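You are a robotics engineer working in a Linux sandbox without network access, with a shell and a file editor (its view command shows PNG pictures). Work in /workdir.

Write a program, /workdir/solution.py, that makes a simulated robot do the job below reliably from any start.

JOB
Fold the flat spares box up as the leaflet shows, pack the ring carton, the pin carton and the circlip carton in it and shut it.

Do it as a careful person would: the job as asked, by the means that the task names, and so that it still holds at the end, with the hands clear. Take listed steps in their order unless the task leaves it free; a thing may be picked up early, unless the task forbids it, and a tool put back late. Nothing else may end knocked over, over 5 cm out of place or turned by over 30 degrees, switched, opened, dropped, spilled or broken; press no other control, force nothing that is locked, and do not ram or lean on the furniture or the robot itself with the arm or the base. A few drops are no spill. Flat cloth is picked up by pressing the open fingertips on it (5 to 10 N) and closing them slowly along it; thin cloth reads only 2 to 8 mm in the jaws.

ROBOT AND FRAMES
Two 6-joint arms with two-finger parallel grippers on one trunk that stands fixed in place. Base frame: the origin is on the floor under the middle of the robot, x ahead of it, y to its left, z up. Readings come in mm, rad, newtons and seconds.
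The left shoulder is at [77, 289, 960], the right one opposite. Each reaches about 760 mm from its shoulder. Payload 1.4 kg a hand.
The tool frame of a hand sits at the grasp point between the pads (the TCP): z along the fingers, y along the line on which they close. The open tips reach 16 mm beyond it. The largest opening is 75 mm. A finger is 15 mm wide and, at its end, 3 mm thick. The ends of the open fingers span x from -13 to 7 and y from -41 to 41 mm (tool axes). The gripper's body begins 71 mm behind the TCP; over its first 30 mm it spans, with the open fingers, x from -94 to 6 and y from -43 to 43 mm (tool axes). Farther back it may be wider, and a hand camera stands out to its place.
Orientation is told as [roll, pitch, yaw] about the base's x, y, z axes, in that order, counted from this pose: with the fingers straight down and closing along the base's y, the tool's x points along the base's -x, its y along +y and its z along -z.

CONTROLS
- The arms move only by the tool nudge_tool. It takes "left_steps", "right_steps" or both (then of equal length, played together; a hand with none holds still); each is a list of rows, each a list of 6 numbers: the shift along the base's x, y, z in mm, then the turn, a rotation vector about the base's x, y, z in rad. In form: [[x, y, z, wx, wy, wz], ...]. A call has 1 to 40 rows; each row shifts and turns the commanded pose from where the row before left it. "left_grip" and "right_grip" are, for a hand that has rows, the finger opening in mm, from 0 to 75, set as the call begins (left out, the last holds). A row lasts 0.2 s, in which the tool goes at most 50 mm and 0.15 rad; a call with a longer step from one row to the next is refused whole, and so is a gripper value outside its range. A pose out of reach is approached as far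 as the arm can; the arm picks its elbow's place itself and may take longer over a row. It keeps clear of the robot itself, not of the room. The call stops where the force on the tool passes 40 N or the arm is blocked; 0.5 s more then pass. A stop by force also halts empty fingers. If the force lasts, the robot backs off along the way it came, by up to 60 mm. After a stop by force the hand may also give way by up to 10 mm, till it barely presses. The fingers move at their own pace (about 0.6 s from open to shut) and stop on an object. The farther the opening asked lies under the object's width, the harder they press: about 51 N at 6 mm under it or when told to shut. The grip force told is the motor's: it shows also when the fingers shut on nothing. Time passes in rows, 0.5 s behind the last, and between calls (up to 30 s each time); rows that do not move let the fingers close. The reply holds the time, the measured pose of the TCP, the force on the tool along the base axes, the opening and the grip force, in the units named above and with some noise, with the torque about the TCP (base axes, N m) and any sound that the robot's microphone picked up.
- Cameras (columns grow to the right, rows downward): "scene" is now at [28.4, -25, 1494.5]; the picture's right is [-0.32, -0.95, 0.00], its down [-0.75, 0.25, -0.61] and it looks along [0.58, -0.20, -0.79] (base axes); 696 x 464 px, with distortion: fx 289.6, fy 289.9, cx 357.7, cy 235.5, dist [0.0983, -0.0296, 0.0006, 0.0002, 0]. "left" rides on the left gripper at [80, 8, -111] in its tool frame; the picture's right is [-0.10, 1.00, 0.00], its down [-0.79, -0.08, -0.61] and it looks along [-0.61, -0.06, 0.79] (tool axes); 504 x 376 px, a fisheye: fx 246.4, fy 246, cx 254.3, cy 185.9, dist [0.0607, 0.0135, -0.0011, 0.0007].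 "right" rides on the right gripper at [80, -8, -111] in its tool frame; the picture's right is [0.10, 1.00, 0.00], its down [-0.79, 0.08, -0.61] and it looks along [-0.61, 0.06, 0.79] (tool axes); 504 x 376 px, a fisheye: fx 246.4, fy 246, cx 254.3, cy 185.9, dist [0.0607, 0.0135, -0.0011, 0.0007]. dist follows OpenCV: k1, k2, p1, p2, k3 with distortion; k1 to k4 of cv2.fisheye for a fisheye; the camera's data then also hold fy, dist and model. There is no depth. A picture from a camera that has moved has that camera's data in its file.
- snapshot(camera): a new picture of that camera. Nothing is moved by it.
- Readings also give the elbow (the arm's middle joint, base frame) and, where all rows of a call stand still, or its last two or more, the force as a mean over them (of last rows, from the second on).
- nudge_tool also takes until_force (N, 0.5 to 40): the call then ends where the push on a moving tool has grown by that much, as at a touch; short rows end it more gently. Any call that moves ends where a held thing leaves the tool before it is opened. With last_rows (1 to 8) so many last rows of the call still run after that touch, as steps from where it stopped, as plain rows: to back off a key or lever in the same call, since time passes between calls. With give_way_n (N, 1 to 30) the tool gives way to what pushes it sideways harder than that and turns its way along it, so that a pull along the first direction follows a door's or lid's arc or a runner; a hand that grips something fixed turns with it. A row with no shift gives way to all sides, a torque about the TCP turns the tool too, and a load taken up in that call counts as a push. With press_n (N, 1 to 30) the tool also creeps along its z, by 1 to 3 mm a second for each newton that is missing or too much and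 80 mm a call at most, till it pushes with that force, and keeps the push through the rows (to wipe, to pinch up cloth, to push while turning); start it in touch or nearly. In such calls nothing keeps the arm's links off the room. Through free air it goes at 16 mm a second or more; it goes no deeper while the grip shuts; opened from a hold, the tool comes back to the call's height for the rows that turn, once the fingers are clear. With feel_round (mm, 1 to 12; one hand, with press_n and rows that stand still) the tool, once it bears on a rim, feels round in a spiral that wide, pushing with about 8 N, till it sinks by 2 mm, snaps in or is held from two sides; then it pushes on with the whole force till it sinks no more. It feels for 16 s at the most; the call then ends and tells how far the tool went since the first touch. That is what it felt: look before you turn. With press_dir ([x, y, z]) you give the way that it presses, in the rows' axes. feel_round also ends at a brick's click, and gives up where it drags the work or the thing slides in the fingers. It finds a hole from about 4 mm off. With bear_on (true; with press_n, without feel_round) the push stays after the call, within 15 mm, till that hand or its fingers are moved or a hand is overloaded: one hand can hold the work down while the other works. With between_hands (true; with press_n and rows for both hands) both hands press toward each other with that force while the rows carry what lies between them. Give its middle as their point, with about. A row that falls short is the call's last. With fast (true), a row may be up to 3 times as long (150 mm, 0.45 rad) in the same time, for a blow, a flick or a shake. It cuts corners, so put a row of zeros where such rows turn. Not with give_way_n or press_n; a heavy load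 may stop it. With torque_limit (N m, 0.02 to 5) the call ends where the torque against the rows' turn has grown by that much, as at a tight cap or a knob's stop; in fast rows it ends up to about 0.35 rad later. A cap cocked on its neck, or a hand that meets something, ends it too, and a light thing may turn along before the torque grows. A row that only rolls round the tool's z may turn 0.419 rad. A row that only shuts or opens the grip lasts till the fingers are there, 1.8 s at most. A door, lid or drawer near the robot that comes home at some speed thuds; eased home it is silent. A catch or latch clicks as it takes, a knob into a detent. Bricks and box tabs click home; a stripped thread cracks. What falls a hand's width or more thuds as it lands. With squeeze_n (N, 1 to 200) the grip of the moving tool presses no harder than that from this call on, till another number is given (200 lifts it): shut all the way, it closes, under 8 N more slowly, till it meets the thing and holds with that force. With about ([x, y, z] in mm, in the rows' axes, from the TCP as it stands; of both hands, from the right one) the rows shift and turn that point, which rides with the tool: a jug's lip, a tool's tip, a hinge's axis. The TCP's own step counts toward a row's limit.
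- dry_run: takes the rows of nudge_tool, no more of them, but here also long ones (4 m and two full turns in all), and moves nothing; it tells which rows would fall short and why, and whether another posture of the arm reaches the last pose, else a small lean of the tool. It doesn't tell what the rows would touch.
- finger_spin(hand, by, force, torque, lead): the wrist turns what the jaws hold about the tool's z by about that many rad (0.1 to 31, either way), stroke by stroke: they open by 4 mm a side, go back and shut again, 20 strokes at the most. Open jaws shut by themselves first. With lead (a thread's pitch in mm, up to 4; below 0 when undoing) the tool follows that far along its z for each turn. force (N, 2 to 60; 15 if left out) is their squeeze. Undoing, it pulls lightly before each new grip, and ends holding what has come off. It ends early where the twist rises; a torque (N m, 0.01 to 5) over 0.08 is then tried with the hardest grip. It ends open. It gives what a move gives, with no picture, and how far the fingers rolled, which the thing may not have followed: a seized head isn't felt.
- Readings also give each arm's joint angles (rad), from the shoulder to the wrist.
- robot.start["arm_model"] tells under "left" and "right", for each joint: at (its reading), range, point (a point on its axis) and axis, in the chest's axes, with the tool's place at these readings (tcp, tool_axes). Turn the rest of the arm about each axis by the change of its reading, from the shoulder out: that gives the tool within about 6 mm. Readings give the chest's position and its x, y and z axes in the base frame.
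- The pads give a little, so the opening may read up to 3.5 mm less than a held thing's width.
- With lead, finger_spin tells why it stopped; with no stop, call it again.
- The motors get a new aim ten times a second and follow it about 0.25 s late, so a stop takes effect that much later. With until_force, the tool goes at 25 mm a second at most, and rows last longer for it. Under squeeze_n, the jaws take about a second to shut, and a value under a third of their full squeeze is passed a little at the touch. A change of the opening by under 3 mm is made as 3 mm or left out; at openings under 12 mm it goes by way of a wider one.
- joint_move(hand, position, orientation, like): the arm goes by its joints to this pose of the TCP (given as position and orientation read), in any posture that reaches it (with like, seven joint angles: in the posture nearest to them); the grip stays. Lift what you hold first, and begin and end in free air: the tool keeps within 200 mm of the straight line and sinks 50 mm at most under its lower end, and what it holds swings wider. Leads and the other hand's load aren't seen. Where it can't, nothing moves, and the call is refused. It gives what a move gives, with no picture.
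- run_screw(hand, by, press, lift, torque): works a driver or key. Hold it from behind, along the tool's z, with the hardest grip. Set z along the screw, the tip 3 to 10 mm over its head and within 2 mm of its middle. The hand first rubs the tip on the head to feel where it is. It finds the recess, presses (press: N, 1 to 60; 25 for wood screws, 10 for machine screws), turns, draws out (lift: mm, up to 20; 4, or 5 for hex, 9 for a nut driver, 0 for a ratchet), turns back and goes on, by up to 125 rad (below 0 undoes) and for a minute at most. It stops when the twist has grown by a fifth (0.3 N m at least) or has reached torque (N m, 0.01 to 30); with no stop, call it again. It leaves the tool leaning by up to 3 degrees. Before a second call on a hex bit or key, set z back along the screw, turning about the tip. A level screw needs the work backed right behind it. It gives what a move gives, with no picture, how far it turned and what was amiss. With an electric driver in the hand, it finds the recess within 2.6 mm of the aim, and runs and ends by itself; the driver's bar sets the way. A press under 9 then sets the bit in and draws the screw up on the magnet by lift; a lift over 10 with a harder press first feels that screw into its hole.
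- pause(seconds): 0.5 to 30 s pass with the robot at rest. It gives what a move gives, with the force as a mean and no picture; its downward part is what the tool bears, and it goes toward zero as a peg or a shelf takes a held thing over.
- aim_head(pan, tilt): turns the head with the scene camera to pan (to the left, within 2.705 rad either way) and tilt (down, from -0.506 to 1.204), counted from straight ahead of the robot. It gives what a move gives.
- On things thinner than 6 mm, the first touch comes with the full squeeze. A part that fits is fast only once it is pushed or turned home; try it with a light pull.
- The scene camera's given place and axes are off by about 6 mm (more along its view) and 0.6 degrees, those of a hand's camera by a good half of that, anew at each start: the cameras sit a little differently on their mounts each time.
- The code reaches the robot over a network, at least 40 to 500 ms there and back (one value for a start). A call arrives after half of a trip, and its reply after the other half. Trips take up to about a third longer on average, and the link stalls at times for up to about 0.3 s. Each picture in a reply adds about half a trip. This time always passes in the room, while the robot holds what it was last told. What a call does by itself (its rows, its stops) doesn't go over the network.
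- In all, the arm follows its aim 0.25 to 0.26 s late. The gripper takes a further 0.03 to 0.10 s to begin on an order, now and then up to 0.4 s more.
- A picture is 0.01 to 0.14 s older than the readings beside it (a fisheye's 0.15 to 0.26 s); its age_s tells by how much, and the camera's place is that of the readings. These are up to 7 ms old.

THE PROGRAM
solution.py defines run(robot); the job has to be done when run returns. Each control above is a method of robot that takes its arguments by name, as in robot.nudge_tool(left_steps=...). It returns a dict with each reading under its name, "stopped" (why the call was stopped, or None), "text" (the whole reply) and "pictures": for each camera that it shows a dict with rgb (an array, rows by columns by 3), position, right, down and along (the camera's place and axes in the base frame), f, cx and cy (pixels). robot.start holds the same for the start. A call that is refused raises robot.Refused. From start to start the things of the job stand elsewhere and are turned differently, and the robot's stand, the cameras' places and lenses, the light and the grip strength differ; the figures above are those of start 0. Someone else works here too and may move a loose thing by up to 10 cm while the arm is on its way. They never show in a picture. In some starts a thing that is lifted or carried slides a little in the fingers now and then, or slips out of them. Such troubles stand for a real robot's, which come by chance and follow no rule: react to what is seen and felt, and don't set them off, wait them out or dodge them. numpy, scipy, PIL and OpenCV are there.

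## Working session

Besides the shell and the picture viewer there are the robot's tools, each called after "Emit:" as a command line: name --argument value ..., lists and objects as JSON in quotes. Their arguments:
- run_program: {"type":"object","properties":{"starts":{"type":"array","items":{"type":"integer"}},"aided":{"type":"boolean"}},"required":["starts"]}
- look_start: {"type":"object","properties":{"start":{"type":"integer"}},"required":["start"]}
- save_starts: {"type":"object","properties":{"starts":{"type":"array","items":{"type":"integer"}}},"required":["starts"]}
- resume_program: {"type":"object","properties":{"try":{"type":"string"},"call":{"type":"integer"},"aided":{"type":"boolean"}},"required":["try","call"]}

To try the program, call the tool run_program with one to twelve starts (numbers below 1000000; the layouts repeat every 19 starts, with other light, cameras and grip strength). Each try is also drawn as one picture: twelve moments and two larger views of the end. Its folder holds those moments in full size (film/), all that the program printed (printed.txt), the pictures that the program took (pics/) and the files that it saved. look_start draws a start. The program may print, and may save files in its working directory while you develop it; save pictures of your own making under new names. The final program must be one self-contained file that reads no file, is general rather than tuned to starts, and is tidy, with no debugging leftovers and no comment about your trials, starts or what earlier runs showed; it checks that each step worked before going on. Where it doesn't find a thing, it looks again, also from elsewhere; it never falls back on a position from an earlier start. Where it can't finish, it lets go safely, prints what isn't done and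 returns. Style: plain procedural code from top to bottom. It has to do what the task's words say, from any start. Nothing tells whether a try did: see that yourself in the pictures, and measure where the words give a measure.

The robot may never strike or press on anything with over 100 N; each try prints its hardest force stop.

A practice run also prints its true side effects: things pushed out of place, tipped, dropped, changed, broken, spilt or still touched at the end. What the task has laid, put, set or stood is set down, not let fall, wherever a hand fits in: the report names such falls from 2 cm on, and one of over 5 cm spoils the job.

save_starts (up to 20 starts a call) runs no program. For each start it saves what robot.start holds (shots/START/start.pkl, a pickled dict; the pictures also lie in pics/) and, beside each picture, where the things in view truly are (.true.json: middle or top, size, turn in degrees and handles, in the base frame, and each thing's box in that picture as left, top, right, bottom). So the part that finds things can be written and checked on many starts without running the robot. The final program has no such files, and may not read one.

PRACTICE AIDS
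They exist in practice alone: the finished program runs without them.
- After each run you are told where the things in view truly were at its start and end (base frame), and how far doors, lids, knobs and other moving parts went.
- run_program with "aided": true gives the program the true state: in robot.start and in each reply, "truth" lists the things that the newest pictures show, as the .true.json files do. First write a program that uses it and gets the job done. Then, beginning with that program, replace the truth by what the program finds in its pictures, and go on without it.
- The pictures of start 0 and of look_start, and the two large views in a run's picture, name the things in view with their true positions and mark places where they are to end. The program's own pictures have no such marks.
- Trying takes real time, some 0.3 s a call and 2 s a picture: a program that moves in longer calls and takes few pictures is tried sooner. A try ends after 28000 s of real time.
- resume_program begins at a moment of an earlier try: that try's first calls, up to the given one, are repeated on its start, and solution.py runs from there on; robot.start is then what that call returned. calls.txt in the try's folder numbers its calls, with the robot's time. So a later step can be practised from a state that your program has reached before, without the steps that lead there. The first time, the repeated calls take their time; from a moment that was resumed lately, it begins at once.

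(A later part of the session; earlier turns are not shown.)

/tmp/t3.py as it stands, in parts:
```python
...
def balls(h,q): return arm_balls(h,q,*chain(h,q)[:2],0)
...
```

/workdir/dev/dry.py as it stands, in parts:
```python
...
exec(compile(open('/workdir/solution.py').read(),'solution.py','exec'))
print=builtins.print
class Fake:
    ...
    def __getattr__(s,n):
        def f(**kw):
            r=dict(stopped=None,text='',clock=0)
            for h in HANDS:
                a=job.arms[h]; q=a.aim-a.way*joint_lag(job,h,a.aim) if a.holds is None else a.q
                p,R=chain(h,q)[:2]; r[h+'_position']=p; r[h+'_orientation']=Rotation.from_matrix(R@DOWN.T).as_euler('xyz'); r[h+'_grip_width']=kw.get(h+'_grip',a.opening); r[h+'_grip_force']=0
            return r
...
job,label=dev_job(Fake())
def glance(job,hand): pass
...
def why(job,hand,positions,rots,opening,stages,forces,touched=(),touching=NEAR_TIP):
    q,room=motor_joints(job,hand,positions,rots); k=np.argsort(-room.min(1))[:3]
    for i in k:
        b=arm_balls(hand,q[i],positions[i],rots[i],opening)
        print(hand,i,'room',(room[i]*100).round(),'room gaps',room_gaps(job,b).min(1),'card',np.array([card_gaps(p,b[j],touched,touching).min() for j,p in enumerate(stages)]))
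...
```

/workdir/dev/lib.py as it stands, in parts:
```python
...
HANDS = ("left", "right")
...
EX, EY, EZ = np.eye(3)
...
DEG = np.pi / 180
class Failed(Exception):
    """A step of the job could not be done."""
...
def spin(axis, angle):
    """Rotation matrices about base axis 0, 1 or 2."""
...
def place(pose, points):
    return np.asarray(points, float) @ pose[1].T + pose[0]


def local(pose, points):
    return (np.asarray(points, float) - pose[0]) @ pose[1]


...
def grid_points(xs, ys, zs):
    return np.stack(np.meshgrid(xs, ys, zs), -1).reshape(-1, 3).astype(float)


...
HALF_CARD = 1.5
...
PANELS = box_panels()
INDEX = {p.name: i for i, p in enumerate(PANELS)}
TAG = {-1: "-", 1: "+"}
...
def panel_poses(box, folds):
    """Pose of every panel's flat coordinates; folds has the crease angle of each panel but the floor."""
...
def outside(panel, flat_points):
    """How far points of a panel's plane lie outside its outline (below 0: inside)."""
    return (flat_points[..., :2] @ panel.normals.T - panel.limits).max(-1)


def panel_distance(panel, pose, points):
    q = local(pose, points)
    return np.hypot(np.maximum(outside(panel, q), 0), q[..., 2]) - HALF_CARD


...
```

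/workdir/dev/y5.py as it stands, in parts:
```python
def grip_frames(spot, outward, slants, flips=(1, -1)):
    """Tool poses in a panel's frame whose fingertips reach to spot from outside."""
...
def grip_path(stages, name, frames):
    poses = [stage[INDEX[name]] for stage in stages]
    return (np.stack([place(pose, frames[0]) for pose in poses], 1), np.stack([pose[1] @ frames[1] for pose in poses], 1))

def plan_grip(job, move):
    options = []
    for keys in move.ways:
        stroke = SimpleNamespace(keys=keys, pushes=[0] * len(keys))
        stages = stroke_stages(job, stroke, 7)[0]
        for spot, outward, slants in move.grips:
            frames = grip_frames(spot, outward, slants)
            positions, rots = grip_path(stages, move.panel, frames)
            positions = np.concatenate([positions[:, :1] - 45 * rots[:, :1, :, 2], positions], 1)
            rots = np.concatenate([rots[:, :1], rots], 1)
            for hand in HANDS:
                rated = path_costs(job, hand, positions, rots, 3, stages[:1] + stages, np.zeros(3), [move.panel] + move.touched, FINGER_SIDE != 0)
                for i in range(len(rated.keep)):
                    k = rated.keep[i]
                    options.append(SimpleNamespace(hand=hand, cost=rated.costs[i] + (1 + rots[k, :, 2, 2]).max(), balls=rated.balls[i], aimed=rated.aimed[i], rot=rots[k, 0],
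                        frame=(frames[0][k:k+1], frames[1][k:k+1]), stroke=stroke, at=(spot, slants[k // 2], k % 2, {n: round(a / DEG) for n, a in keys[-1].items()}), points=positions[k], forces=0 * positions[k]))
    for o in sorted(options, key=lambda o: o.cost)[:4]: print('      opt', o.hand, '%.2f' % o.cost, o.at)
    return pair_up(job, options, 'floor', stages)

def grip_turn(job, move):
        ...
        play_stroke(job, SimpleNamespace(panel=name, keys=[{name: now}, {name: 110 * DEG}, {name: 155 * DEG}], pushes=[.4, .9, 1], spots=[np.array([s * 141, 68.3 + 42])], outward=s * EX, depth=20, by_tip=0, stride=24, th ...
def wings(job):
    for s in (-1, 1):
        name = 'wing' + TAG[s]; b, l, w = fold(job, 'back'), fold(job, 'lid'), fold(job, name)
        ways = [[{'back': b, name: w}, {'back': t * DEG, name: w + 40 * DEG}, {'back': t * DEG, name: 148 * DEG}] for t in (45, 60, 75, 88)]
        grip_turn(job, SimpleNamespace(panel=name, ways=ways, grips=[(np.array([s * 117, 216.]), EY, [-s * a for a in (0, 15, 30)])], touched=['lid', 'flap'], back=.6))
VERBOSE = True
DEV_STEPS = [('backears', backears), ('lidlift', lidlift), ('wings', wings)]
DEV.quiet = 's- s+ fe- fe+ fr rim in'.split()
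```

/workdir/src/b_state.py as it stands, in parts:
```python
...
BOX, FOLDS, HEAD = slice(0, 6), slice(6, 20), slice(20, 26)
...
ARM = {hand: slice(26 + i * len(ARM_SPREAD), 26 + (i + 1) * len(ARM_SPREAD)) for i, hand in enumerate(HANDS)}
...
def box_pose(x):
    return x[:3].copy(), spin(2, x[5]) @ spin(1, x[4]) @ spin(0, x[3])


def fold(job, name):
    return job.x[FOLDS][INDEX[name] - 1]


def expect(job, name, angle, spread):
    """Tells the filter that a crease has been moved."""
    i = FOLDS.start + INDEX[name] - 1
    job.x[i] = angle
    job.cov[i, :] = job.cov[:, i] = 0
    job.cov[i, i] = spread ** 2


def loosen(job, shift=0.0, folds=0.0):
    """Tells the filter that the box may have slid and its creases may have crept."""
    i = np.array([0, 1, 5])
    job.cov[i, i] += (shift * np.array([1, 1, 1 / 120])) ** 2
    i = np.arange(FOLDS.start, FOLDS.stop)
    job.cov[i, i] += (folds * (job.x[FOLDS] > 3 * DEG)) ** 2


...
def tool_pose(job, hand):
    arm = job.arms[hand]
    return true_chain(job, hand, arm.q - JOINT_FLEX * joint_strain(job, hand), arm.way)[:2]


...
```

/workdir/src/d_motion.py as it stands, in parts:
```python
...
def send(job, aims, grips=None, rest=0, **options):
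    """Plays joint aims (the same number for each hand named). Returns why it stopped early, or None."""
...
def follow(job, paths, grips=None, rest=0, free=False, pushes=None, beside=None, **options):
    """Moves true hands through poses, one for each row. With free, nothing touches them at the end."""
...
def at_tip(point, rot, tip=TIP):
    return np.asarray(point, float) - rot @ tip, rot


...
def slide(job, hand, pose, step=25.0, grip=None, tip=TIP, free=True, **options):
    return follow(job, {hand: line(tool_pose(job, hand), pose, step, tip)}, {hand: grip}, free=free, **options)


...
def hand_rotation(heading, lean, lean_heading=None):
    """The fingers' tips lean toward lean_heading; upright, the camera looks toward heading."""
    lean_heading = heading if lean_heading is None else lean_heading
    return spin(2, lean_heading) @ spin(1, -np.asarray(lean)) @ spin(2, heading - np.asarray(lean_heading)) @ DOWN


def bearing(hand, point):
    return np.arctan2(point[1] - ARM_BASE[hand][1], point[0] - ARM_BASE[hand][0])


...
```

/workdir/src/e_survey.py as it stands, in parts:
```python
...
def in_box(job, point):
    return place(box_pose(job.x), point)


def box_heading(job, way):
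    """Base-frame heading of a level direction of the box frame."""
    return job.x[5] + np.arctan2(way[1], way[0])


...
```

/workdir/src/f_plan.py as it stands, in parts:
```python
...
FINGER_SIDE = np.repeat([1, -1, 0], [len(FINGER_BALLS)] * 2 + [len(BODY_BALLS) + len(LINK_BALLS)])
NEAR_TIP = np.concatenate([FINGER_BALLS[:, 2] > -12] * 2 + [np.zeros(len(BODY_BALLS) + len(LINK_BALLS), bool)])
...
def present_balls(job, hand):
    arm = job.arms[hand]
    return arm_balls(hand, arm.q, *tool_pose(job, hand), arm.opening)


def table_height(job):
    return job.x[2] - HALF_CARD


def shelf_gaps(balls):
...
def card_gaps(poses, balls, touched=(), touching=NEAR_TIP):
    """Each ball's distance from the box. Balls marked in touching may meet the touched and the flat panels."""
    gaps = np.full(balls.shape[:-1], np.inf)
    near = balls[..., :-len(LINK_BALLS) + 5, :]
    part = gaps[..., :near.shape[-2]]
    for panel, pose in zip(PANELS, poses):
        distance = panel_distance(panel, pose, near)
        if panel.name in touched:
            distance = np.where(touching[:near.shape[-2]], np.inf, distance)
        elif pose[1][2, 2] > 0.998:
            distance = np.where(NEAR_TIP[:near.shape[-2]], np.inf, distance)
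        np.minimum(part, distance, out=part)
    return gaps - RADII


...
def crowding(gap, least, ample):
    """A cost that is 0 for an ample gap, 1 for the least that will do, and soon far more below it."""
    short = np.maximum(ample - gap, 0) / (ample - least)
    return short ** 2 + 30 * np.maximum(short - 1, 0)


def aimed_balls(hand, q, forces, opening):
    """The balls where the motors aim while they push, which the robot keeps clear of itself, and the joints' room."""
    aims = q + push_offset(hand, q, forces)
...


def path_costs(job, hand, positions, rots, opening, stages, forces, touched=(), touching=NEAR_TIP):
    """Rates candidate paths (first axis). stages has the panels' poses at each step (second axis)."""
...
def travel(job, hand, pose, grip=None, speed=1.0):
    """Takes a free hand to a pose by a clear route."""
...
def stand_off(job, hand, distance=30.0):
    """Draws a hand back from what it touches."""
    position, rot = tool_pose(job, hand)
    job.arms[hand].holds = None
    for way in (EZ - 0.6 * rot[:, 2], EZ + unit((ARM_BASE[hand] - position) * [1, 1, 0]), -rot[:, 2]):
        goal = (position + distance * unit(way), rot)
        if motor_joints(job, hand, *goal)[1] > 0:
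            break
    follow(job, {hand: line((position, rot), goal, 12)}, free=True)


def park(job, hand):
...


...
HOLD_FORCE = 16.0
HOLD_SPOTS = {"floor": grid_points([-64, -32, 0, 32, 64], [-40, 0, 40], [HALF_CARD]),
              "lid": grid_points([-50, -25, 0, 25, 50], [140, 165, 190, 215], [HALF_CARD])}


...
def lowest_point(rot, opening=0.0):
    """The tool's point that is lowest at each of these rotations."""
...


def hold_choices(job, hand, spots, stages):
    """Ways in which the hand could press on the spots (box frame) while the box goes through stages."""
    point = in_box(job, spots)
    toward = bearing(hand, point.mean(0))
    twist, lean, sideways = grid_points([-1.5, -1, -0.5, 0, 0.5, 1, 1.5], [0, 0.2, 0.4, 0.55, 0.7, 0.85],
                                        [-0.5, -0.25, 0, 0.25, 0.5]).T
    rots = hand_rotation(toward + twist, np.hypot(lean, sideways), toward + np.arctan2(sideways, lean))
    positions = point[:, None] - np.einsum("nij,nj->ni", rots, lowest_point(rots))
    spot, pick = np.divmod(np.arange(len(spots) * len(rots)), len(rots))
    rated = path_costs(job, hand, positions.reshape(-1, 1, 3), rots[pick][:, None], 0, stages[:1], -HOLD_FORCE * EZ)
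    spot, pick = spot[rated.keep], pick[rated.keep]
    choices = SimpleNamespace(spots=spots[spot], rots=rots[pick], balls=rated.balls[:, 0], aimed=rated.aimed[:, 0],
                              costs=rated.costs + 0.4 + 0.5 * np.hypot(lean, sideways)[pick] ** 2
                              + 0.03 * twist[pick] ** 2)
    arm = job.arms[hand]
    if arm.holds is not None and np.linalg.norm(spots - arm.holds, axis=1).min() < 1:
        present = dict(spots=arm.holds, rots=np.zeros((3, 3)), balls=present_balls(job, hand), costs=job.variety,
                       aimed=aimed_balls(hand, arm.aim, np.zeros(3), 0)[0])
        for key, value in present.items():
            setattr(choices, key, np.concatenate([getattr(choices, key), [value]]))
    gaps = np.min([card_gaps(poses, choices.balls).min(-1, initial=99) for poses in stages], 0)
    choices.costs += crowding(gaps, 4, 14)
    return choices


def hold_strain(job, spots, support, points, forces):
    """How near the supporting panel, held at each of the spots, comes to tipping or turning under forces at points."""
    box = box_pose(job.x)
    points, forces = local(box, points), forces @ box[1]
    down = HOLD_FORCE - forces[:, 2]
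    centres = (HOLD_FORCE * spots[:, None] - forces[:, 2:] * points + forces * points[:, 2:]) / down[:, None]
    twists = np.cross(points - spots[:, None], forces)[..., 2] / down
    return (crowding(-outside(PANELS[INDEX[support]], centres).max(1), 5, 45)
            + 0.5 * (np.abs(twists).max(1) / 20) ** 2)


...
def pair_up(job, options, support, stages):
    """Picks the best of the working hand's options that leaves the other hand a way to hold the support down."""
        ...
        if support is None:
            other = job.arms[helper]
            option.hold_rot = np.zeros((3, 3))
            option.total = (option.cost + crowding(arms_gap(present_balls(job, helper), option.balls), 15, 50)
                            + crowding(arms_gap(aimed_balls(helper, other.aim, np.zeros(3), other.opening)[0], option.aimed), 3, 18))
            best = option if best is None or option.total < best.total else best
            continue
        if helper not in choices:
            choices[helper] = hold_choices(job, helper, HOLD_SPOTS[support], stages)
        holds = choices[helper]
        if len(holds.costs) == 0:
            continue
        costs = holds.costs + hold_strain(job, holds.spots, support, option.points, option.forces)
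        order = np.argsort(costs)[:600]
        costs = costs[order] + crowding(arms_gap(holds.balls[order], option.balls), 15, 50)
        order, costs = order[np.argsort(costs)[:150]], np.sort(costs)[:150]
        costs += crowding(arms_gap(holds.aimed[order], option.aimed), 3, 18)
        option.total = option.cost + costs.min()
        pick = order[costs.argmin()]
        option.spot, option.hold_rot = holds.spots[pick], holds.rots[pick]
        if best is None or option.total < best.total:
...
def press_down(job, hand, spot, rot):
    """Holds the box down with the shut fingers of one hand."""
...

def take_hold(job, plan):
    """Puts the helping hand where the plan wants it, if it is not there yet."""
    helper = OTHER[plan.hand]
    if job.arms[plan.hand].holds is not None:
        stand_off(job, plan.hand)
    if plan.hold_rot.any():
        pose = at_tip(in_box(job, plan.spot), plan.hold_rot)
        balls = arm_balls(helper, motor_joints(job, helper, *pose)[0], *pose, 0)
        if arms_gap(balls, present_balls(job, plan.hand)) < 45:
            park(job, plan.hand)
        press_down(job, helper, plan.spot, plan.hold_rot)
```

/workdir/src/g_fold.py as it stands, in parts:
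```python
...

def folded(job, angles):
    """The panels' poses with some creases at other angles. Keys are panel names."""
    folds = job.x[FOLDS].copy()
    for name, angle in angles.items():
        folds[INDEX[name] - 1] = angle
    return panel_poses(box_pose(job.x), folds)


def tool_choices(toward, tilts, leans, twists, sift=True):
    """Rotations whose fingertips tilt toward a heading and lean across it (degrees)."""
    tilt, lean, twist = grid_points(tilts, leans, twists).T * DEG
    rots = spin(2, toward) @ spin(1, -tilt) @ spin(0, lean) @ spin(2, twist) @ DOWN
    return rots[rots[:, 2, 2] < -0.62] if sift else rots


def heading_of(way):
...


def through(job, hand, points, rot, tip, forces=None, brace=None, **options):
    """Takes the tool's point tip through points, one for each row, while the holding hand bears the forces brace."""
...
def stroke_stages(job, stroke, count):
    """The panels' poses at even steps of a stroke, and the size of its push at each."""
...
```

```bash
cd /workdir && python3 - <<'EOF'
s=open('src/f_plan.py').read()
s=s.replace('''              "lid": grid_points([-50, -25, 0, 25, 50], [140, 165, 190, 215], [HALF_CARD])}
''','''              "front": grid_points([-50, -25, 0, 25, 50], [-68], [24])}
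FRONT_PANELS = ("front", "rim", "inner", "front ear-", "front ear+")
PINCH_OPENING = 38.0
''')
a=s.index("def hold_choices("); b=s.index("def hold_strain(")
s=s[:a]+'''def hold_choices(job, hand, support, stages):
    """Ways in which the hand could press on the floor, or pinch the front wall, while the box goes through stages."""
    spots = HOLD_SPOTS[support]
    point = in_box(job, spots)
    if support == "floor":
        toward = bearing(hand, point.mean(0))
        twist, lean, sideways = grid_points([-1.5, -1, -0.5, 0, 0.5, 1, 1.5], [0, 0.2, 0.4, 0.55, 0.7, 0.85],
                                            [-0.5, -0.25, 0, 0.25, 0.5]).T
        rots = hand_rotation(toward + twist, np.hypot(lean, sideways), toward + np.arctan2(sideways, lean))
        opening, force, touched, awkward = 0, HOLD_FORCE, (), 0.03 * twist ** 2
    else:
        rots = tool_choices(box_heading(job, EY), [0], np.arange(-40, 41, 10), [90, 270])
        opening, force, touched, awkward = PINCH_OPENING, HOLD_FORCE / 2, FRONT_PANELS, 0
    positions = point[:, None] - np.einsum("nij,nj->ni", rots, lowest_point(rots))
    spot, pick = np.divmod(np.arange(len(spots) * len(rots)), len(rots))
    rated = path_costs(job, hand, positions.reshape(-1, 1, 3), rots[pick][:, None], opening, stages[:1], -force * EZ,
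                       touched, FINGER_SIDE != 0)
    spot, pick = spot[rated.keep], pick[rated.keep]
    choices = SimpleNamespace(spots=spots[spot], rots=rots[pick], balls=rated.balls[:, 0], aimed=rated.aimed[:, 0],
                              costs=rated.costs + 0.4 + (1 + rots[:, 2, 2] + awkward)[pick])
    arm = job.arms[hand]
    if arm.holds is not None and np.linalg.norm(spots - arm.holds, axis=1).min() < 1:
        present = dict(spots=arm.holds, rots=np.zeros((3, 3)), balls=present_balls(job, hand), costs=job.variety,
                       aimed=aimed_balls(hand, arm.aim, np.zeros(3), 0)[0])
        for key, value in present.items():
            setattr(choices, key, np.concatenate([getattr(choices, key), [value]]))
    gaps = np.min([card_gaps(poses, choices.balls, touched, FINGER_SIDE != 0).min(-1, initial=99) for poses in stages], 0)
    choices.costs += crowding(gaps, 4, 14)
    return choices


'''+s[b:]
s=s.replace("hold_choices(job, helper, HOLD_SPOTS[support], stages)","hold_choices(job, helper, support, stages)")
s=s.replace("costs = holds.costs + hold_strain(job, holds.spots, support, option.points, option.forces)","costs = holds.costs + (support == \"floor\") * hold_strain(job, holds.spots, option.points, option.forces)")
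s=s.replace("def hold_strain(job, spots, support, points, forces):","def hold_strain(job, spots, points, forces):").replace("How near the supporting panel, held","How near the floor, held").replace("outside(PANELS[INDEX[support]], centres)","outside(PANELS[0], centres)")
s=s.replace('''def take_hold(job, plan):''','''def pinch_front(job, hand, spot, rot):
    """Holds the box by its front wall."""
    tip = lowest_point(rot) * [1, 0, 1]
    if job.arms[hand].holds is not None:
        stand_off(job, hand)
    pose = at_tip(in_box(job, spot), rot, tip)
    travel(job, hand, (pose[0] - rot[:, 2] * 45 / -rot[2, 2], rot), PINCH_OPENING)
    glance(job, hand)
    pose = at_tip(in_box(job, spot), rot, tip)
    slide(job, hand, pose, 12)
    job.arms[hand].holds = spot
    send(job, {hand: job.arms[hand].aim[None]}, {hand: 0}, rest=5, squeeze_n=20)
    if not 5 < job.arms[hand].opening < 14:
        raise Failed(f"the {hand} hand missed the front wall")
    through(job, hand, [tool_pose(job, hand)[0] - EZ] * 4, rot, np.zeros(3), np.outer([0.1, 0.2, 0.35, 0.5], -HOLD_FORCE * EZ))
    job.arms[hand].hold_aim = job.arms[hand].aim.copy()


def take_hold(job, plan):''')
s=s.replace("        press_down(job, helper, plan.spot, plan.hold_rot)","        (press_down if plan.spot[2] == HALF_CARD else pinch_front)(job, helper, plan.spot, plan.hold_rot)")
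s=s.replace('''    position, rot = tool_pose(job, hand)
    job.arms[hand].holds = None
''','''    arm = job.arms[hand]
    if arm.holds is not None and arm.holds[2] > HALF_CARD:
        send(job, {hand: arm.q[None]}, rest=1)
        send(job, {hand: arm.q[None]}, {hand: PINCH_OPENING}, rest=2, squeeze_n=200)
        distance = max(distance, 45)
    position, rot = tool_pose(job, hand)
    arm.holds = None
''')
open('src/f_plan.py','w').write(s)
s=open('dev/y5.py').read()
s=s.replace("pair_up(job, options, 'floor', stages)","pair_up(job, options, 'front', stages)")
open('dev/y5.py','w').write(s)
s=open('dev/dry.py').read()
s=s.replace("kw.get(h+'_grip',a.opening)","kw.get(h+'_grip',a.opening) or 8*(kw.get('squeeze_n',200)<200)")
open('dev/dry.py','w').write(s)
EOF
./build.py y5 049_start4 lidlift && python3 dev/dry.py "
_l=lidlift
def l2(job): _l(job); expect(job,'back',54*DEG,.01)
DEV_STEPS[1]=('lidlift',l2)
" 2>&1 | cut -c1-250 | tail -40
```

```text
resume 049_start4 call 349
   [356] 
   [357] 
   [358] 
      down 6 [ 4.  -6.6 -6.6]
   [359] 
      down 10 [-4.   6.5 -9.4]
   [360] 
      down 14 [  4.   -6.6 -14.6]
   [361] 
      slid False [-8.4 -7.4 -0.5]
   [362] 
    [4.  4.  0.  0.  0.3 4. ] [ -5.  -28.3   3.5] 
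   [363] 
    [ 8.   8.  10.   0.   0.6  3.5] [-13.5 -24.7   2.4] 
   [364] 
    [ 9.   9.  32.   2.   0.6  3. ] [-16.4 -22.7  -5.1] 
   [365] 
    [10.  10.  36.  16.   0.7  2. ] [-11.  -16.5   3.6] 
   [366] 
    [14.  13.  36.  20.   0.9  0.5] [-12.7 -17.5   9.9] 
   [367] 
    [45.  13.  32.  22.   0.9  0. ] [-2.8 -5.3 -2. ] 
   [368] 
    [70.  13.  32.  24.   0.9  0. ] [ -9.1 -10.4   1.6] 
   [369] 
    [90.  14.  32.  28.   1.1  0. ] [ -8.6 -10.5  -8.2] 
   [370] 
   held 
   [371] 
   [372] 
--- wings
Traceback (most recent call last):
  File "/workdir/dev/dry.py", line 27, in <module>
    label=None; print('---',name); step(job)
                                   ~~~~^^^^^
  File "solution.py", line 1899, in wings
  File "solution.py", line 1830, in grip_turn
  File "solution.py", line 1827, in plan_grip
  File "solution.py", line 1275, in pair_up
Failed: the hands cannot both get at the box
```

```bash
cd /workdir && sed -i 's/^print=builtins.print/def print(*a,**k):\n    if not str(a[0]).startswith(("   [","      down")): builtins.print(*a,**k)/' dev/dry.py && python3 dev/dry.py "
_l=lidlift
def l2(job):
    global path_costs,print
    p=print; print=lambda *a:0; _l(job); print=p; expect(job,'back',54*DEG,.01)
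    _pc=path_costs
    def pc(job,hand,*a):
        r=_pc(job,hand,*a); print(hand,len(r.keep),np.sort(r.costs)[:4])
        if hand=='left': why(job,hand,*a)
        return r
    path_costs=pc
DEV_STEPS[1]=('lidlift',l2)
" 2>&1 | cut -c1-250 | head -24
```

```text
--- lidlift
--- wings
left 0 []
left 1 room [29. 51. 47. 45. 45. 46. 45. 17.] room gaps [43.1 51.8 33.9 32.9 50.6 49.8 34.6 35.2] card [44.5 -0.5  0.  -0.5  0.8  0.5 -0.3  2.6]
left 3 room [47. 60. 63. 67. 61. 51. 40.  9.] room gaps [48.1 29.7 41.7 47.1 64.5 58.8 58.5 66.6] card [47.9  9.9  9.9  9.9  9.9  9.9  3.3 -3.3]
left 5 room [48. 36. 39. 48. 62. 52. 31.  1.] room gaps [32.9  1.4 24.6 39.8 67.6 76.1 86.3 96.3] card [62.7 26.  26.1 26.2 22.1 19.8 11.7 -6.1]
right 0 []
left 0 []
left 1 room [ 29.  51.  53.  54.  54.  54.  23. -18.] room gaps [43.1 51.8 31.9 57.1 71.7 63.1 56.3 61.8] card [44.5 -0.5  0.  -0.5  0.8  0.5 -0.3  2.6]
left 3 room [ 47.  60.  59.  63.  61.  47.   9. -24.] room gaps [48.1 29.7 47.1 71.5 87.3 83.7 85.7 88.9] card [47.9  9.9  9.9  9.9  9.9  9.9  3.3 -3.3]
left 5 room [ 48.  36.  38.  50.  63.  28.  -4. -30.] room gaps [ 32.9   1.4  41.7  63.8  86.4 102.8 107.1 112.3] card [62.7 26.  26.1 26.2 22.1 19.8 11.7 -6.1]
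right 0 []
left 0 []
left 2 room [-29. -53. -33.  45.  54.  44.  34.  28.] room gaps [25.5 -6.3 34.4 57.7 86.4 99.4 83.3 66.4] card [72.2 35.3 39.2 40.2 39.9 28.8 10.4 -4.1]
left 1 room [ 29.  51.  56.  55.  55.  29. -13. -59.] room gaps [43.1 51.8 42.4 87.1 96.8 86.5 80.4 79.9] card [44.5 -0.5  0.  -0.5  0.8  0.5 -0.3  2.6]
left 0 room [-36. -49. -61.  20.  55.  55.  54.  53.] room gaps [ 46.8  14.1  53.   74.8  93.8 107.2 103.   74.7] card [44.5 26.9 26.  23.1 18.3  9.2  0.2 -0.5]
right 0 []
left 0 []
left 0 room [-36. -49. -34.  49.  49.  48.  47.  47.] room gaps [46.8 14.1 59.2 71.2 92.1 98.2 84.5 67.5] card [44.5 26.9 26.  23.1 18.3  9.2  0.2 -0.5]
left 2 room [-29. -53.  -5.  52.  42.  31.  23.  19.] room gaps [25.5 -6.3 39.1 50.7 74.1 72.5 55.5 43.8] card [72.2 35.3 39.2 40.2 39.9 28.8 10.4 -4.1]
left 4 room [-13. -62.  22.  51.  30.  12.  -1.  -8.] room gaps [  2.2 -24.   17.3  27.9  49.9  43.8  20.8   4.1] card [76.8 50.2 50.2 50.2 50.2 49.  25.5 -5.5]
right 0 []
Traceback (most recent call last):
  File "/workdir/dev/dry.py", line 28, in <module>
```

```bash
cd /workdir && cat > /tmp/scan1.py <<'EOF'
job.obstacles={}; job.leaflet=(EX,2000.)
for h in HANDS: job.x[ARM[h]]=0
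expect(job,'back',54*DEG,.01)
_cg=card_gaps
def card_gaps(poses,balls,touched=(),touching=NEAR_TIP):
    poses=list(poses); poses[INDEX['flap']]=(poses[INDEX['flap']][0]+5000*EZ,poses[INDEX['flap']][1]); return _cg(poses,balls,touched,touching)
def best(s):
    name='wing'+TAG[s]; out=(99,'-',0)
    for t in (40,54,70,88):
        keys=[{'back':54*DEG,name:0},{'back':t*DEG,name:40*DEG},{'back':t*DEG,name:146*DEG}]
        stages=stroke_stages(job,SimpleNamespace(keys=keys,pushes=[0]*3),7)[0]
        frames=grip_frames(np.array([s*117,219.]),EY,[-s*a for a in (-10,0,10,20,30)])
        P,R=grip_path(stages,name,frames)
        for hand in HANDS:
            r=path_costs(job,hand,P,R,3,stages,np.zeros(3),[name,'lid'],FINGER_SIDE!=0)
            if len(r.keep) and r.costs.min()<out[0]: out=(r.costs.min(),hand[0],t)
    return out
for yaw in (-90,-60,-45,-30,-15,0,15,30,45,60,90):
    print('yaw',yaw)
    for x in (340,400,460):
        row=''
        for y in (-50,20,90,160):
            job.x[[0,1,5]]=x,y,yaw*DEG
            row+=' | '+' '.join('%s%4.1f'%(b[1],b[0]) if b[0]<9 else '  -  ' for b in (best(-1),best(1)))
        print(x,row)
sys.exit()
EOF
python3 dev/dry.py "$(cat /tmp/scan1.py)"
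```

```text
yaw -90
340  |   -     -   |   -     -   |   -     -   |   -     -  
400  |   -     -   |   -     -   |   -     -   |   -     -  
460  |   -     -   |   -     -   |   -     -   |   -     -  
yaw -60
340  |   -     -   |   -     -   |   -     -   |   -     -  
400  |   -     -   |   -     -   |   -     -   |   -     -  
460  |   -     -   |   -     -   |   -     -   |   -     -  
yaw -45
340  | l 0.8   -   | l 1.2   -   | l 0.6   -   | l 0.8   -  
400  |   -     -   | l 5.1   -   |   -     -   |   -     -  
460  |   -     -   |   -     -   |   -     -   |   -     -  
yaw -30
340  | l 0.2   -   | l 0.4   -   | l 0.2   -   | l 0.2   -  
400  | l 1.5   -   | l 0.4   -   | l 1.0   -   | l 0.7   -  
460  |   -     -   |   -     -   | l 3.4   -   |   -     -  
yaw -15
340  |   -     -   | l 0.1   -   | l 0.0   -   | l 0.0   -  
400  |   -     -   | l 0.3   -   | l 0.3   -   | l 0.2   -  
460  |   -     -   | l 0.5   -   | l 1.0   -   | l 0.8   -  
yaw 0
340  |   -   l 0.3 |   -   l 0.9 | l 0.6   -   | l 0.1   -  
400  |   -     -   |   -     -   | l 0.2   -   | l 0.0   -  
460  |   -     -   |   -     -   | l 1.0   -   | l 0.1   -  
yaw 15
340  |   -   l 0.0 |   -   l 0.0 |   -   l 0.1 |   -   l 0.6
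400  | l 1.5 l 0.0 |   -   l 0.1 |   -   l 0.8 | l 1.8   -  
460  | l 1.4 l 0.3 |   -   l 1.6 |   -     -   | l 3.1   -  
yaw 30
340  |   -   l 0.0 |   -   l 0.0 |   -   l 0.0 |   -   l 0.0
400  | l 2.7 l 0.0 | l 2.8 l 0.0 |   -   l 0.0 |   -   l 0.1
460  | l 0.0 l 0.0 | l 0.3 l 0.0 |   -   l 0.1 |   -   l 0.4
yaw 45
340  |   -   l 0.0 |   -   l 0.0 |   -   l 0.0 |   -   l 0.0
400  |   -   l 0.0 |   -   l 0.0 |   -   l 0.0 |   -   l 0.0
460  | l 0.0 l 0.0 | l 0.0 l 0.0 | l 0.1 l 0.0 | l 0.9 l 0.0
yaw 60
340  |   -   l 0.0 |   -   l 0.0 |   -   l 0.0 |   -   l 0.0
400  |   -   l 0.0 |   -   l 0.0 |   -   l 0.0 |   -   l 0.0
460  | l 0.0 l 0.0 | l 0.0 l 0.0 | l 0.0 l 0.0 | l 0.2 l 0.0
yaw 90
340  |   -     -   |   -     -   |   -     -   |   -     -  
400  |   -   r 0.5 | l 0.7 r 5.0 | l 0.4   -   | l 0.3 l 1.1
460  | r 0.4 r 0.1 | l 0.2 l 0.4 | l 0.0 l 0.3 | l 0.0 l 0.0
```

```bash
cd /workdir && python3 - <<'EOF'
s=open('src/f_plan.py').read()
s=s.replace('''        distance = panel_distance(panel, pose, near)
        if panel.name in touched:''','''        distance = panel_distance(panel, pose, near)
        if "~" + panel.name in touched:
            distance = distance + 12
        elif panel.name in touched:''')
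open('src/f_plan.py','w').write(s)
s=open('dev/y5.py').read()
a=s.index("def wings(job):"); b=s.index("VERBOSE")
s=s[:a]+'''def shift_box(job, hand, x, y, yaw):
    tool = tool_pose(job, hand); box = box_pose(job.x); held = local(box, tool[0]), box[1].T @ tool[1]
    start = job.x[[0, 1, 5]].copy(); goal = np.array([x, y, yaw]); n = int(max(np.linalg.norm((goal - start)[:2]) / 12, abs(goal - start)[2] / .05)) + 3
    poses = [(np.r_[p[:2], job.x[2]], spin(2, p[2])) for p in np.linspace(start, goal, n + 1)[1:]]
    follow(job, {hand: (np.array([place(p, held[0]) for p in poses]), np.array([p[1] @ held[1] for p in poses]))}, free=True)
    tool = tool_pose(job, hand); rot = tool[1] @ held[1].T; p = tool[0] - rot @ held[0]
    job.x[[0, 1, 5]] = p[0], p[1], heading_of(rot[:, 0]); loosen(job, 4)
    through(job, hand, [tool[0] - EZ] * 4, tool[1], np.zeros(3), np.outer([0.1, 0.2, 0.35, 0.5], -HOLD_FORCE * EZ)); job.arms[hand].hold_aim = job.arms[hand].aim.copy()
    glance(job, hand)
def wing(job, s):
    name = 'wing' + TAG[s]; b, l, w = fold(job, 'back'), fold(job, 'lid'), fold(job, name)
    ways = [[{'back': b, name: w}, {'back': t * DEG, name: w + 40 * DEG}, {'back': t * DEG, name: 148 * DEG}] for t in (40, 54, 70, 88)]
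    grip_turn(job, SimpleNamespace(panel=name, ways=ways, grips=[(np.array([s * 117, 219.]), EY, [-s * a for a in (0, 10, 20, 30)])], touched=['lid', '~flap'], back=.6))
def turnbox(job):
    park(job, 'left'); shift_box(job, 'right', 385, 110, 25 * DEG)
def flap(job):
    b, w = fold(job, 'back'), fold(job, 'flap')
    ways = [[{'back': b, 'flap': w}, {'back': 30 * DEG, 'flap': 70 * DEG}, {'back': t * DEG, 'flap': (140 - t) * DEG}] for t in (3,)]
    grip_turn(job, SimpleNamespace(panel='flap', ways=ways, grips=[(np.array([u, 272.]), EY, [-30, -15, 0, 15, 30]) for u in (-20, 0, 20)], touched=[], back=.6))
'''+s[b:]
s=s.replace("('wings', wings)]","('wingm', lambda job: wing(job, -1)), ('turn', turnbox), ('wingp', lambda job: wing(job, 1)), ('flap', flap)]")
open('dev/y5.py','w').write(s)
EOF
./build.py y5 049_start4 lidlift && python3 dev/dry.py "
_l=lidlift
def l2(job):
    global print
    p=print; print=lambda *a:0; _l(job); print=p; expect(job,'back',54*DEG,.01)
DEV_STEPS[1]=('lidlift',l2)
" 2>&1 | cut -c1-250 | tail -40
```

```text
resume 049_start4 call 349
--- lidlift
--- wingm
Traceback (most recent call last):
  File "/workdir/dev/dry.py", line 28, in <module>
    label=None; print('---',name); step(job)
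                                   ~~~~^^^^^
  File "solution.py", line 1917, in <lambda>
  File "solution.py", line 1909, in wing
  File "solution.py", line 1832, in grip_turn
  File "solution.py", line 1829, in plan_grip
  File "solution.py", line 1277, in pair_up
Failed: the hands cannot both get at the box
```

```bash
cd /workdir && cat > /tmp/pre.py <<'EOF'
def quiet(f):
    def g(job):
        global print
        p=print; print=lambda *a:0; f(job); print=p
    return g
def explain(only='left',n=4):
    global path_costs
    _pc=path_costs; c=[0]
    def pc(job,hand,*a):
        r=_pc(job,hand,*a)
        if hand==only and c[0]<n: c[0]+=1; print(hand,len(r.keep),np.sort(r.costs)[:4]); why(job,hand,*a)
        return r
    path_costs=pc
EOF
cat /tmp/pre.py | sed 's/^/ /;s/^ //' > /tmp/pre2.py; sed -i '/^if len(sys.argv)>1/e cat /tmp/pre2.py' dev/dry.py; python3 dev/dry.py "
def l2(job): quiet(lidlift)(job); expect(job,'back',54*DEG,.01); explain()
DEV_STEPS[1]=('lidlift',l2)
" 2>&1 | cut -c1-250 | head -20
```

```text
--- lidlift
--- wingm
left 0 []
left 1 room [28. 49. 43. 39. 39. 40. 40. 29.] room gaps [42.7 54.1 35.6 30.1 46.  48.5 33.2 29.4] card [19.8 10.8  1.2  2.   4.8 -0.8  2.2 -1.8]
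left 3 room [40. 65. 61. 56. 52. 46. 38. 23.] room gaps [44.5 40.2 42.4 36.6 57.8 52.2 44.6 48.8] card [30.2 11.5  1.8  3.1 -0.   5.6  3.   0.8]
left 5 room [51. 53. 58. 65. 63. 50. 35. 18.] room gaps [50.8 23.3 32.2 37.6 59.  58.2 60.6 69.7] card [45.  15.3 11.3  9.2  9.6  4.9  2.1  0.7]
left 0 []
left 1 room [28. 49. 50. 50. 50. 50. 39. -5.] room gaps [42.7 54.1 30.1 43.1 60.6 55.8 47.2 52.7] card [19.8 10.8  1.2  2.   4.8 -0.8  2.2 -1.8]
left 3 room [40. 65. 66. 63. 58. 51. 29. -9.] room gaps [44.5 40.2 38.2 54.8 77.1 67.5 66.5 74.2] card [30.2 11.5  1.8  3.1 -0.   5.6  3.   0.8]
left 5 room [ 51.  53.  53.  59.  63.  49.  20. -10.] room gaps [50.8 23.3 47.  61.8 81.4 81.2 85.9 91.2] card [45.  15.3 11.3  9.2  9.6  4.9  2.1  0.7]
left 0 []
left 1 room [ 28.  49.  54.  54.  54.  42.  -2. -45.] room gaps [42.7 54.1 36.1 78.9 93.2 80.9 75.4 77.3] card [19.8 10.8  1.2  2.   4.8 -0.8  2.2 -1.8]
left 3 room [ 40.  65.  67.  62.  55.  29. -11. -47.] room gaps [44.5 40.2 46.5 84.7 95.9 95.5 93.1 93.1] card [30.2 11.5  1.8  3.1 -0.   5.6  3.   0.8]
left 5 room [ 51.  53.  53.  64.  55.  17. -17. -51.] room gaps [ 50.8  23.3  60.6  81.2  94.9 106.  106.3 108.6] card [45.  15.3 11.3  9.2  9.6  4.9  2.1  0.7]
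left 0 []
left 0 room [-35. -48. -35.  48.  48.  47.  46.  45.] room gaps [49.  16.5 61.8 73.7 94.  97.4 83.6 66.8] card [38.9 29.4 29.4 29.5 28.5 22.2 12.6  0.4]
left 2 room [-31. -50. -17.  50.  43.  36.  30.  27.] room gaps [34.4  3.  48.7 60.1 84.3 80.1 65.8 54.4] card [46.9 31.4 32.1 32.2 34.2 31.8 20.2  6.5]
left 4 room [-24. -54.   3.  51.  37.  24.  14.   9.] room gaps [ 21.2 -11.1  34.8  46.   68.5  63.7  42.5  30.3] card [54.3 31.3 32.2 34.9 37.3 36.9 28.3  9. ]
Traceback (most recent call last):
  File "/workdir/dev/dry.py", line 41, in <module>
```

```bash
cd /workdir && sed -i 's/            distance = distance + 12/            continue/' src/f_plan.py && ./build.py y5 049_start4 lidlift && python3 dev/dry.py "
def l2(job): quiet(lidlift)(job); expect(job,'back',54*DEG,.01)
DEV_STEPS[1]=('lidlift',l2)
" 2>&1 | cut -c1-250 | tail -40
```

```text
resume 049_start4 call 349
--- lidlift
--- wingm
      opt left 0.42 (array([-117.,  219.]), 0, np.int64(1), {'back': 40, 'wing-': 148})
      opt left 0.46 (array([-117.,  219.]), 10, np.int64(1), {'back': 40, 'wing-': 148})
      opt left 0.61 (array([-117.,  219.]), 20, np.int64(1), {'back': 40, 'wing-': 148})
      opt left 7.55 (array([-117.,  219.]), 30, np.int64(1), {'back': 40, 'wing-': 148})
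   plan left cost 0.42 total 0.42 at (array([-117.,  219.]), 0, np.int64(1), {'back': 40, 'wing-': 148}) z [  0. -59. -81.] x [-100.    0.   -0.] hold [ 50. -68.] [0. 0. 0.]
   grip 8 
    [-2.2 -2.5 -0.4] 8 
    [2.4 2.1 1.2] 8 
    [-3.3 -3.3  3.4] 8 
   held 
   back 
--- turn
Traceback (most recent call last):
  File "/workdir/dev/dry.py", line 41, in <module>
    label=None; print('---',name); step(job)
                                   ~~~~^^^^^
  File "solution.py", line 1911, in turnbox
  File "solution.py", line 1901, in shift_box
  File "solution.py", line 778, in follow
Failed: the right hand cannot reach where it is needed
```

```bash
cd /workdir && python3 - <<'EOF'
s=open('src/g_fold.py').read()
old=s[s.index("def folded("):s.index("def tool_choices(")]
new='''STATE_INDEX = {"x": 0, "y": 1, "yaw": 5, **{p.name: FOLDS.start + k for k, p in enumerate(PANELS[1:])}}


def folded(job, changes):
    """The panels' poses with some creases at other angles, or the box at another x, y or yaw."""
    state = job.x[:FOLDS.stop].copy()
    for name, value in changes.items():
        state[STATE_INDEX[name]] = value
    return panel_poses(box_pose(state), state[FOLDS])


'''
s=s.replace(old,new)
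open('src/g_fold.py','w').write(s)
s=open('dev/y5.py').read()
a=s.index("def shift_box("); b=s.index("def wing(")
s=s[:a]+'''def shift_box(job, x, y, yaw):
    for h in HANDS: park(job, h)
    options = []
    def stages(n): return [folded(job, dict(zip(('x', 'y', 'yaw'), p))) for p in np.linspace(job.x[[0, 1, 5]], [x, y, yaw], n)]
    for u in (-40, 0, 40):
        frames = grip_frames(np.array([u, -96.]), -EY, np.arange(-40, 41, 10)); frames = frames[0] + 3 * EZ, frames[1]
        positions, rots = grip_path(stages(4), 'front', frames)
        for hand in HANDS:
            rated = path_costs(job, hand, positions, rots, PINCH_OPENING, stages(4), np.zeros(3), FRONT_PANELS, FINGER_SIDE != 0)
            options += [SimpleNamespace(hand=hand, cost=rated.costs[i] + 1 + rots[k, 0, 2, 2], rot=rots[k, 0], u=u) for i, k in enumerate(rated.keep)]
    plan = min(options, key=lambda o: o.cost); hand = plan.hand; print('   shift', hand, plan.cost, plan.u)
    pinch_front(job, hand, np.array([plan.u, -68, 24.]), plan.rot)
    tool = tool_pose(job, hand); box = box_pose(job.x); held = local(box, tool[0]), box[1].T @ tool[1]
    poses = [s[0] for s in stages(16)][1:]
    follow(job, {hand: (np.array([place(p, held[0]) for p in poses]), np.array([p[1] @ held[1] for p in poses]))}, free=True)
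    tool = tool_pose(job, hand); rot = tool[1] @ held[1].T; p = tool[0] - rot @ held[0]
    job.x[[0, 1, 5]] = p[0], p[1], heading_of(rot[:, 0]); loosen(job, 4)
    through(job, hand, [tool[0] - EZ] * 4, tool[1], np.zeros(3), np.outer([0.1, 0.2, 0.35, 0.5], -HOLD_FORCE * EZ)); job.arms[hand].hold_aim = job.arms[hand].aim.copy()
    glance(job, hand)
'''+s[b:]
s=s.replace("park(job, 'left'); shift_box(job, 'right', 385, 110, 25 * DEG)","shift_box(job, 385, 110, 25 * DEG)")
open('dev/y5.py','w').write(s)
EOF
./build.py y5 049_start4 lidlift && python3 dev/dry.py "
def l2(job): quiet(lidlift)(job); expect(job,'back',54*DEG,.01)
DEV_STEPS[1]=('lidlift',l2)
" 2>&1 | cut -c1-250 | tail -28 | grep -v '^ *\[\|held\|back $\|grip'
```

```text
resume 049_start4 call 349
--- lidlift
--- wingm
      opt left 0.42 (array([-117.,  219.]), 0, np.int64(1), {'back': 40, 'wing-': 148})
      opt left 0.46 (array([-117.,  219.]), 10, np.int64(1), {'back': 40, 'wing-': 148})
      opt left 0.61 (array([-117.,  219.]), 20, np.int64(1), {'back': 40, 'wing-': 148})
      opt left 7.55 (array([-117.,  219.]), 30, np.int64(1), {'back': 40, 'wing-': 148})
   plan left cost 0.42 total 0.42 at (array([-117.,  219.]), 0, np.int64(1), {'back': 40, 'wing-': 148}) z [  0. -59. -81.] x [-100.    0.   -0.] hold [ 50. -68.] [0. 0. 0.]
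--- turn
   shift left 3.808270799721125e-05 -40
--- wingp
Traceback (most recent call last):
  File "/workdir/dev/dry.py", line 41, in <module>
    label=None; print('---',name); step(job)
                                   ~~~~^^^^^
  File "solution.py", line 1930, in <lambda>
  File "solution.py", line 1922, in wing
  File "solution.py", line 1277, in pair_up
Failed: the hands cannot both get at the box
```

```bash
cd /workdir && python3 dev/dry.py "
def l2(job): quiet(lidlift)(job); expect(job,'back',54*DEG,.01)
DEV_STEPS[1]=('lidlift',l2)
def t2(job):
    turnbox(job); print(job.x[[0,1,5]]*[1,1,57.3],job.x[FOLDS]/DEG); explain(n=2)
    h=hold_choices(job,'right','front',[present_panels(job)]); print('holds',h.costs,h.spots[:,0])
DEV_STEPS[3]=('turn',t2)
" 2>&1 | cut -c1-250 | sed -n '/--- turn/,$p' | head -24
```

```text
--- turn
   shift left 3.808270799721125e-05 -40
[380.2 128.4  -0.2] [88.7 89.6 91.3 88.7 89.6 89.9 89.5 80.9 98.1 54.  -0.   0.  -0.1  0. ]
holds [ 3.7  0.4  0.4 45.7  2.3  0.4  0.4  0.8 15.9  1.2  0.5  0.4  0.4  0.5  0.5  0.4  1.1  0.5  0.5  0.6] [-50. -50. -50. -25. -25. -25. -25. -25.   0.   0.   0.   0.   0.  25.  25.  25.  25.  50.  50.  50.]
--- wingp
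left 0 []
left 4 room [-63. -62. -26. -12.  14.  38.  59.  74.] room gaps [11.3 18.1 36.9 70.7 85.5 70.3 63.  72.6] card [79.  36.7 41.4 44.6 49.1 50.9 44.1 36.8]
left 2 room [-64. -70. -15.   2.  14.  26.  36.  41.] room gaps [41.9 40.8 56.1 87.4 70.3 49.5 41.5 52.1] card [85.  40.7 41.8 41.6 45.  45.  42.9 40.9]
left 0 room [-72. -79. -20.  14.  12.  10.   7.   6.] room gaps [74.9 66.2 77.4 85.2 53.6 29.5 10.6 16.4] card [70. 34. 34. 34. 34. 34. 34. 34.]
left 0 []
left 4 room [-63. -62. -29.  -4.  19.  42.  63.  78.] room gaps [11.3 18.1 41.1 78.7 95.8 98.7 86.9 85.4] card [79.  36.7 41.4 44.6 49.1 50.9 44.1 36.8]
left 2 room [-64. -70. -31.   5.  25.  36.  45.  52.] room gaps [ 41.9  40.8  61.   96.  100.2  79.3  64.7  64.3] card [85.  40.7 41.8 41.6 45.  45.  42.9 40.9]
left 1 room [-28.   1.   6.  14.  23.  24. -25. -75.] room gaps [-27.8  30.6  44.6  64.9  91.9 120.6 134.4 119. ] card [86.9 41.9 42.3 41.9 44.2 45.6 42.1 41.9]
Traceback (most recent call last):
  File "/workdir/dev/dry.py", line 41, in <module>
    label=None; print('---',name); step(job)
                                   ~~~~^^^^^
  File "solution.py", line 1930, in <lambda>
  File "solution.py", line 1922, in wing
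  File "solution.py", line 1835, in grip_turn
  File "solution.py", line 1832, in plan_grip
  File "solution.py", line 1277, in pair_up
Failed: the hands cannot both get at the box
```

Emit:
resume_program --try "049_start4" --call 349 --aided true

```text
start 4: the program ran to its end; ended at 801 s after 24 calls; force stops 0; side effects: kit box front is still touched; kit box inner is still touched; picture: runs/053_start4/film.png
truly, at the start (base frame, mm): flat spares box middle [372.0, 136.0, 741.0], turned 2.0 degrees; ring carton middle [448.0, -132.0, 749.0], turned 167.0 degrees; flat spares box inside top [372.0, 137.0, 743.0], turned 2.0 degrees; pin carton middle [535.0, -189.0, 750.0], turned -83.0 degrees; circlip carton middle [525.0, -75.0, 749.0], turned -74.0 degrees; flat spares box left side middle [251.0, 132.0, 741.0], turned to 0.0 degrees (shut 90.0, open 0.0); flat spares box left front ear middle [255.0, 34.0, 741.0], turned to -0.0 degrees (shut 90.0, open 0.0); flat spares box front wall middle [375.0, 40.0, 741.0], turned to -0.0 degrees (shut 90.0, open 0.0); flat spares box wall top middle [376.0, 13.0, 741.0], turned to -0.0 degrees (shut 90.0, open 0.0); flat spares box inner wall middle [377.0, -14.0, 741.0], turned to -0.0 degrees (shut 90.0, open 0.0); flat spares box left back ear middle [248.0, 227.0, 741.0], turned to 0.0 degrees (shut 90.0, open 0.0); flat spares box back wall middle [369.0, 231.0, 741.0], turned to -0.0 degrees (shut 90.0, open 0.0); flat spares box right side middle [492.0, 140.0, 741.0], turned to 0.0 degrees (shut 90.0, open 0.0); flat spares box right front ear middle [496.0, 42.0, 741.0], turned to -0.0 degrees (shut 90.0, open 0.0); flat spares box right back ear middle [489.0, 235.0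, 741.0], turned to 0.0 degrees (shut 90.0, open 0.0); flat spares box left lid wing middle [255.0, 321.0, 741.0], turned to 0.0 degrees (shut 90.0, open 0.0)
truly, at the end (base frame, mm): flat spares box middle [372.0, 135.0, 742.0], turned 2.0 degrees; ring carton middle [448.0, -132.0, 749.0], turned 167.0 degrees; flat spares box inside top [372.0, 137.0, 743.0], turned 2.0 degrees; pin carton middle [535.0, -189.0, 750.0], turned -83.0 degrees; circlip carton middle [525.0, -75.0, 749.0], turned -74.0 degrees; flat spares box inner wall middle [374.0, 70.0, 767.0], turned to 99.2 degrees (shut 90.0, open 0.0); flat spares box front wall middle [374.0, 64.0, 766.0], turned to 89.6 degrees (shut 90.0, open 0.0); flat spares box wall top middle [374.0, 67.0, 790.0], turned to 81.2 degrees (shut 90.0, open 0.0); flat spares box right side middle [469.0, 138.0, 766.0], turned to 88.8 degrees (shut 90.0, open 0.0); flat spares box left front ear middle [306.0, 65.0, 766.0], turned to 89.6 degrees (shut 90.0, open 0.0); flat spares box right back ear middle [440.0, 206.0, 767.0], turned to 89.8 degrees (shut 90.0, open 0.0); flat spares box left side middle [275.0, 132.0, 766.0], turned to 88.8 degrees (shut 90.0, open 0.0); flat spares box back wall middle [369.0, 231.0, 742.0], turned to -0.6 degrees (shut 90.0, open 0.0); flat spares box left back ear middle [300.0, 201.0, 767.0], turned to 91.2 degrees (shut 90.0, open 0.0); flat spares box lid middle [367.0, 322.0, 742.0], turned to 0.2 degrees (shut 90.0, open 0.0); flat spares box lid flap middle [364.0, 408.0, 742.0], turned to 0.9 degrees (shut 90.0, open 0.0)
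truly, parts that move: flat spares box left side turns from 90 (shut) to 0 (open) degrees: 0 at the start, 0 to 88.8 on the way, 88.8 at the end; flat spares box left front ear turns from 90 (shut) to 0 (open) degrees: -0 at the start, -0 to 89.6 on the way, 89.6 at the end; flat spares box front wall turns from 90 (shut) to 0 (open) degrees: -0 at the start, -0 to 89.6 on the way, 89.6 at the end; flat spares box wall top turns from 90 (shut) to 0 (open) degrees: -0 at the start, -0 to 81.2 on the way, 81.2 at the end; flat spares box inner wall turns from 90 (shut) to 0 (open) degrees: -0 at the start, -0 to 99.3 on the way, 99.2 at the end; flat spares box left back ear turns from 90 (shut) to 0 (open) degrees: 0 at the start, 0 to 91.3 on the way, 91.2 at the end; flat spares box back wall turns from 90 (shut) to 0 (open) degrees: -0 at the start, -0.6 to -0 on the way, -0.6 at the end; flat spares box right side turns from 90 (shut) to 0 (open) degrees: 0 at the start, 0 to 88.8 on the way, 88.8 at the end
```

```bash
cd /workdir && ./p "" 200
```

```text
== 053_start4
--- lidlift at call 349, clock 752
   plan left cost 0.04 total 9.55 at -30 z [ 16. -10. -98.] x [-99.  -2. -16.] hold [ 50. -68.] [ 17.  -0. -98.]
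 353 r 0.99/102 box 381 129 741.3 y0.3 (371 135 y2) be- 91 be+ 90
 358 l 0.95/118 box 380 128 741.3 y0.9 (371 135 y2) be+ 90
      down 6 [-0.9 -0.5  2.2]
      slid True [-1.5 -0.5  0.6]
    [4.  4.  0.  0.  0.3 4. ] [-2.8 -1.5  0. ] be+ 90 lid 4
    [ 8.   8.  10.   0.   0.6  3.5] [-3.4 -2.6 -0. ] be+ 90 lid 8
    [ 9.   9.  32.   2.   0.6  3. ] [ -5.3 -10.4   2.7] be+ 90
    [10.  10.  36.  16.   0.7  2. ] [-5.1 -8.8  4.6] be+ 90
    [14.  13.  36.  20.   0.9  0.5] [-4.2 -5.9  3.9] be+ 90
    [45.  13.  32.  22.   0.9  0. ] [-1.1 -3.8  4.1] be- 91 be+ 90
    [70.  13.  32.  24.   0.9  0. ] [-1.3 -3.4  3.3] be- 91 be+ 90
    [90.  14.  32.  28.   1.1  0. ] [-1.6 -3.6  1. ] be- 91 be+ 90
   held be- 91 be+ 90
 373 l 0.84/164 box 376 129 741.1 y1.1 (372 135 y2) be- 91 be+ 90
--- wingm at call 373, clock 801
Traceback (most recent call last):
  File "solution.py", line 1922, in wing
    grip_turn(job, SimpleNamespace(panel=name, ways=ways, grips=[(np.array([s * 117, 219.]), EY, [-s * a for a in (0, 10, 20, 30)])], touched=['lid', '~flap'], back=.6))
    ~~~~~~~~~^^^^^^^^^^^^^^^^^^^^^^^^^^^^^^^^^^^^^^^^^^^^^^^^^^^^^^^^^^^^^^^^^^^^^^^^^^^^^^^^^^^^^^^^^^^^^^^^^^^^^^^^^^^^^^^^^^^^^^^^^^^^^^^^^^^^^^^^^^^^^^^^^^^^^^^^^^^^
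  File "solution.py", line 1835, in grip_turn
    plan = plan_grip(job, move); describe(job, plan); hand = plan.hand
  File "solution.py", line 1832, in plan_grip
    return pair_up(job, options, 'front', stages)
  File "solution.py", line 1277, in pair_up
    raise Failed("the hands cannot both get at the box")
<run_path>.Failed: the hands cannot both get at the box
```

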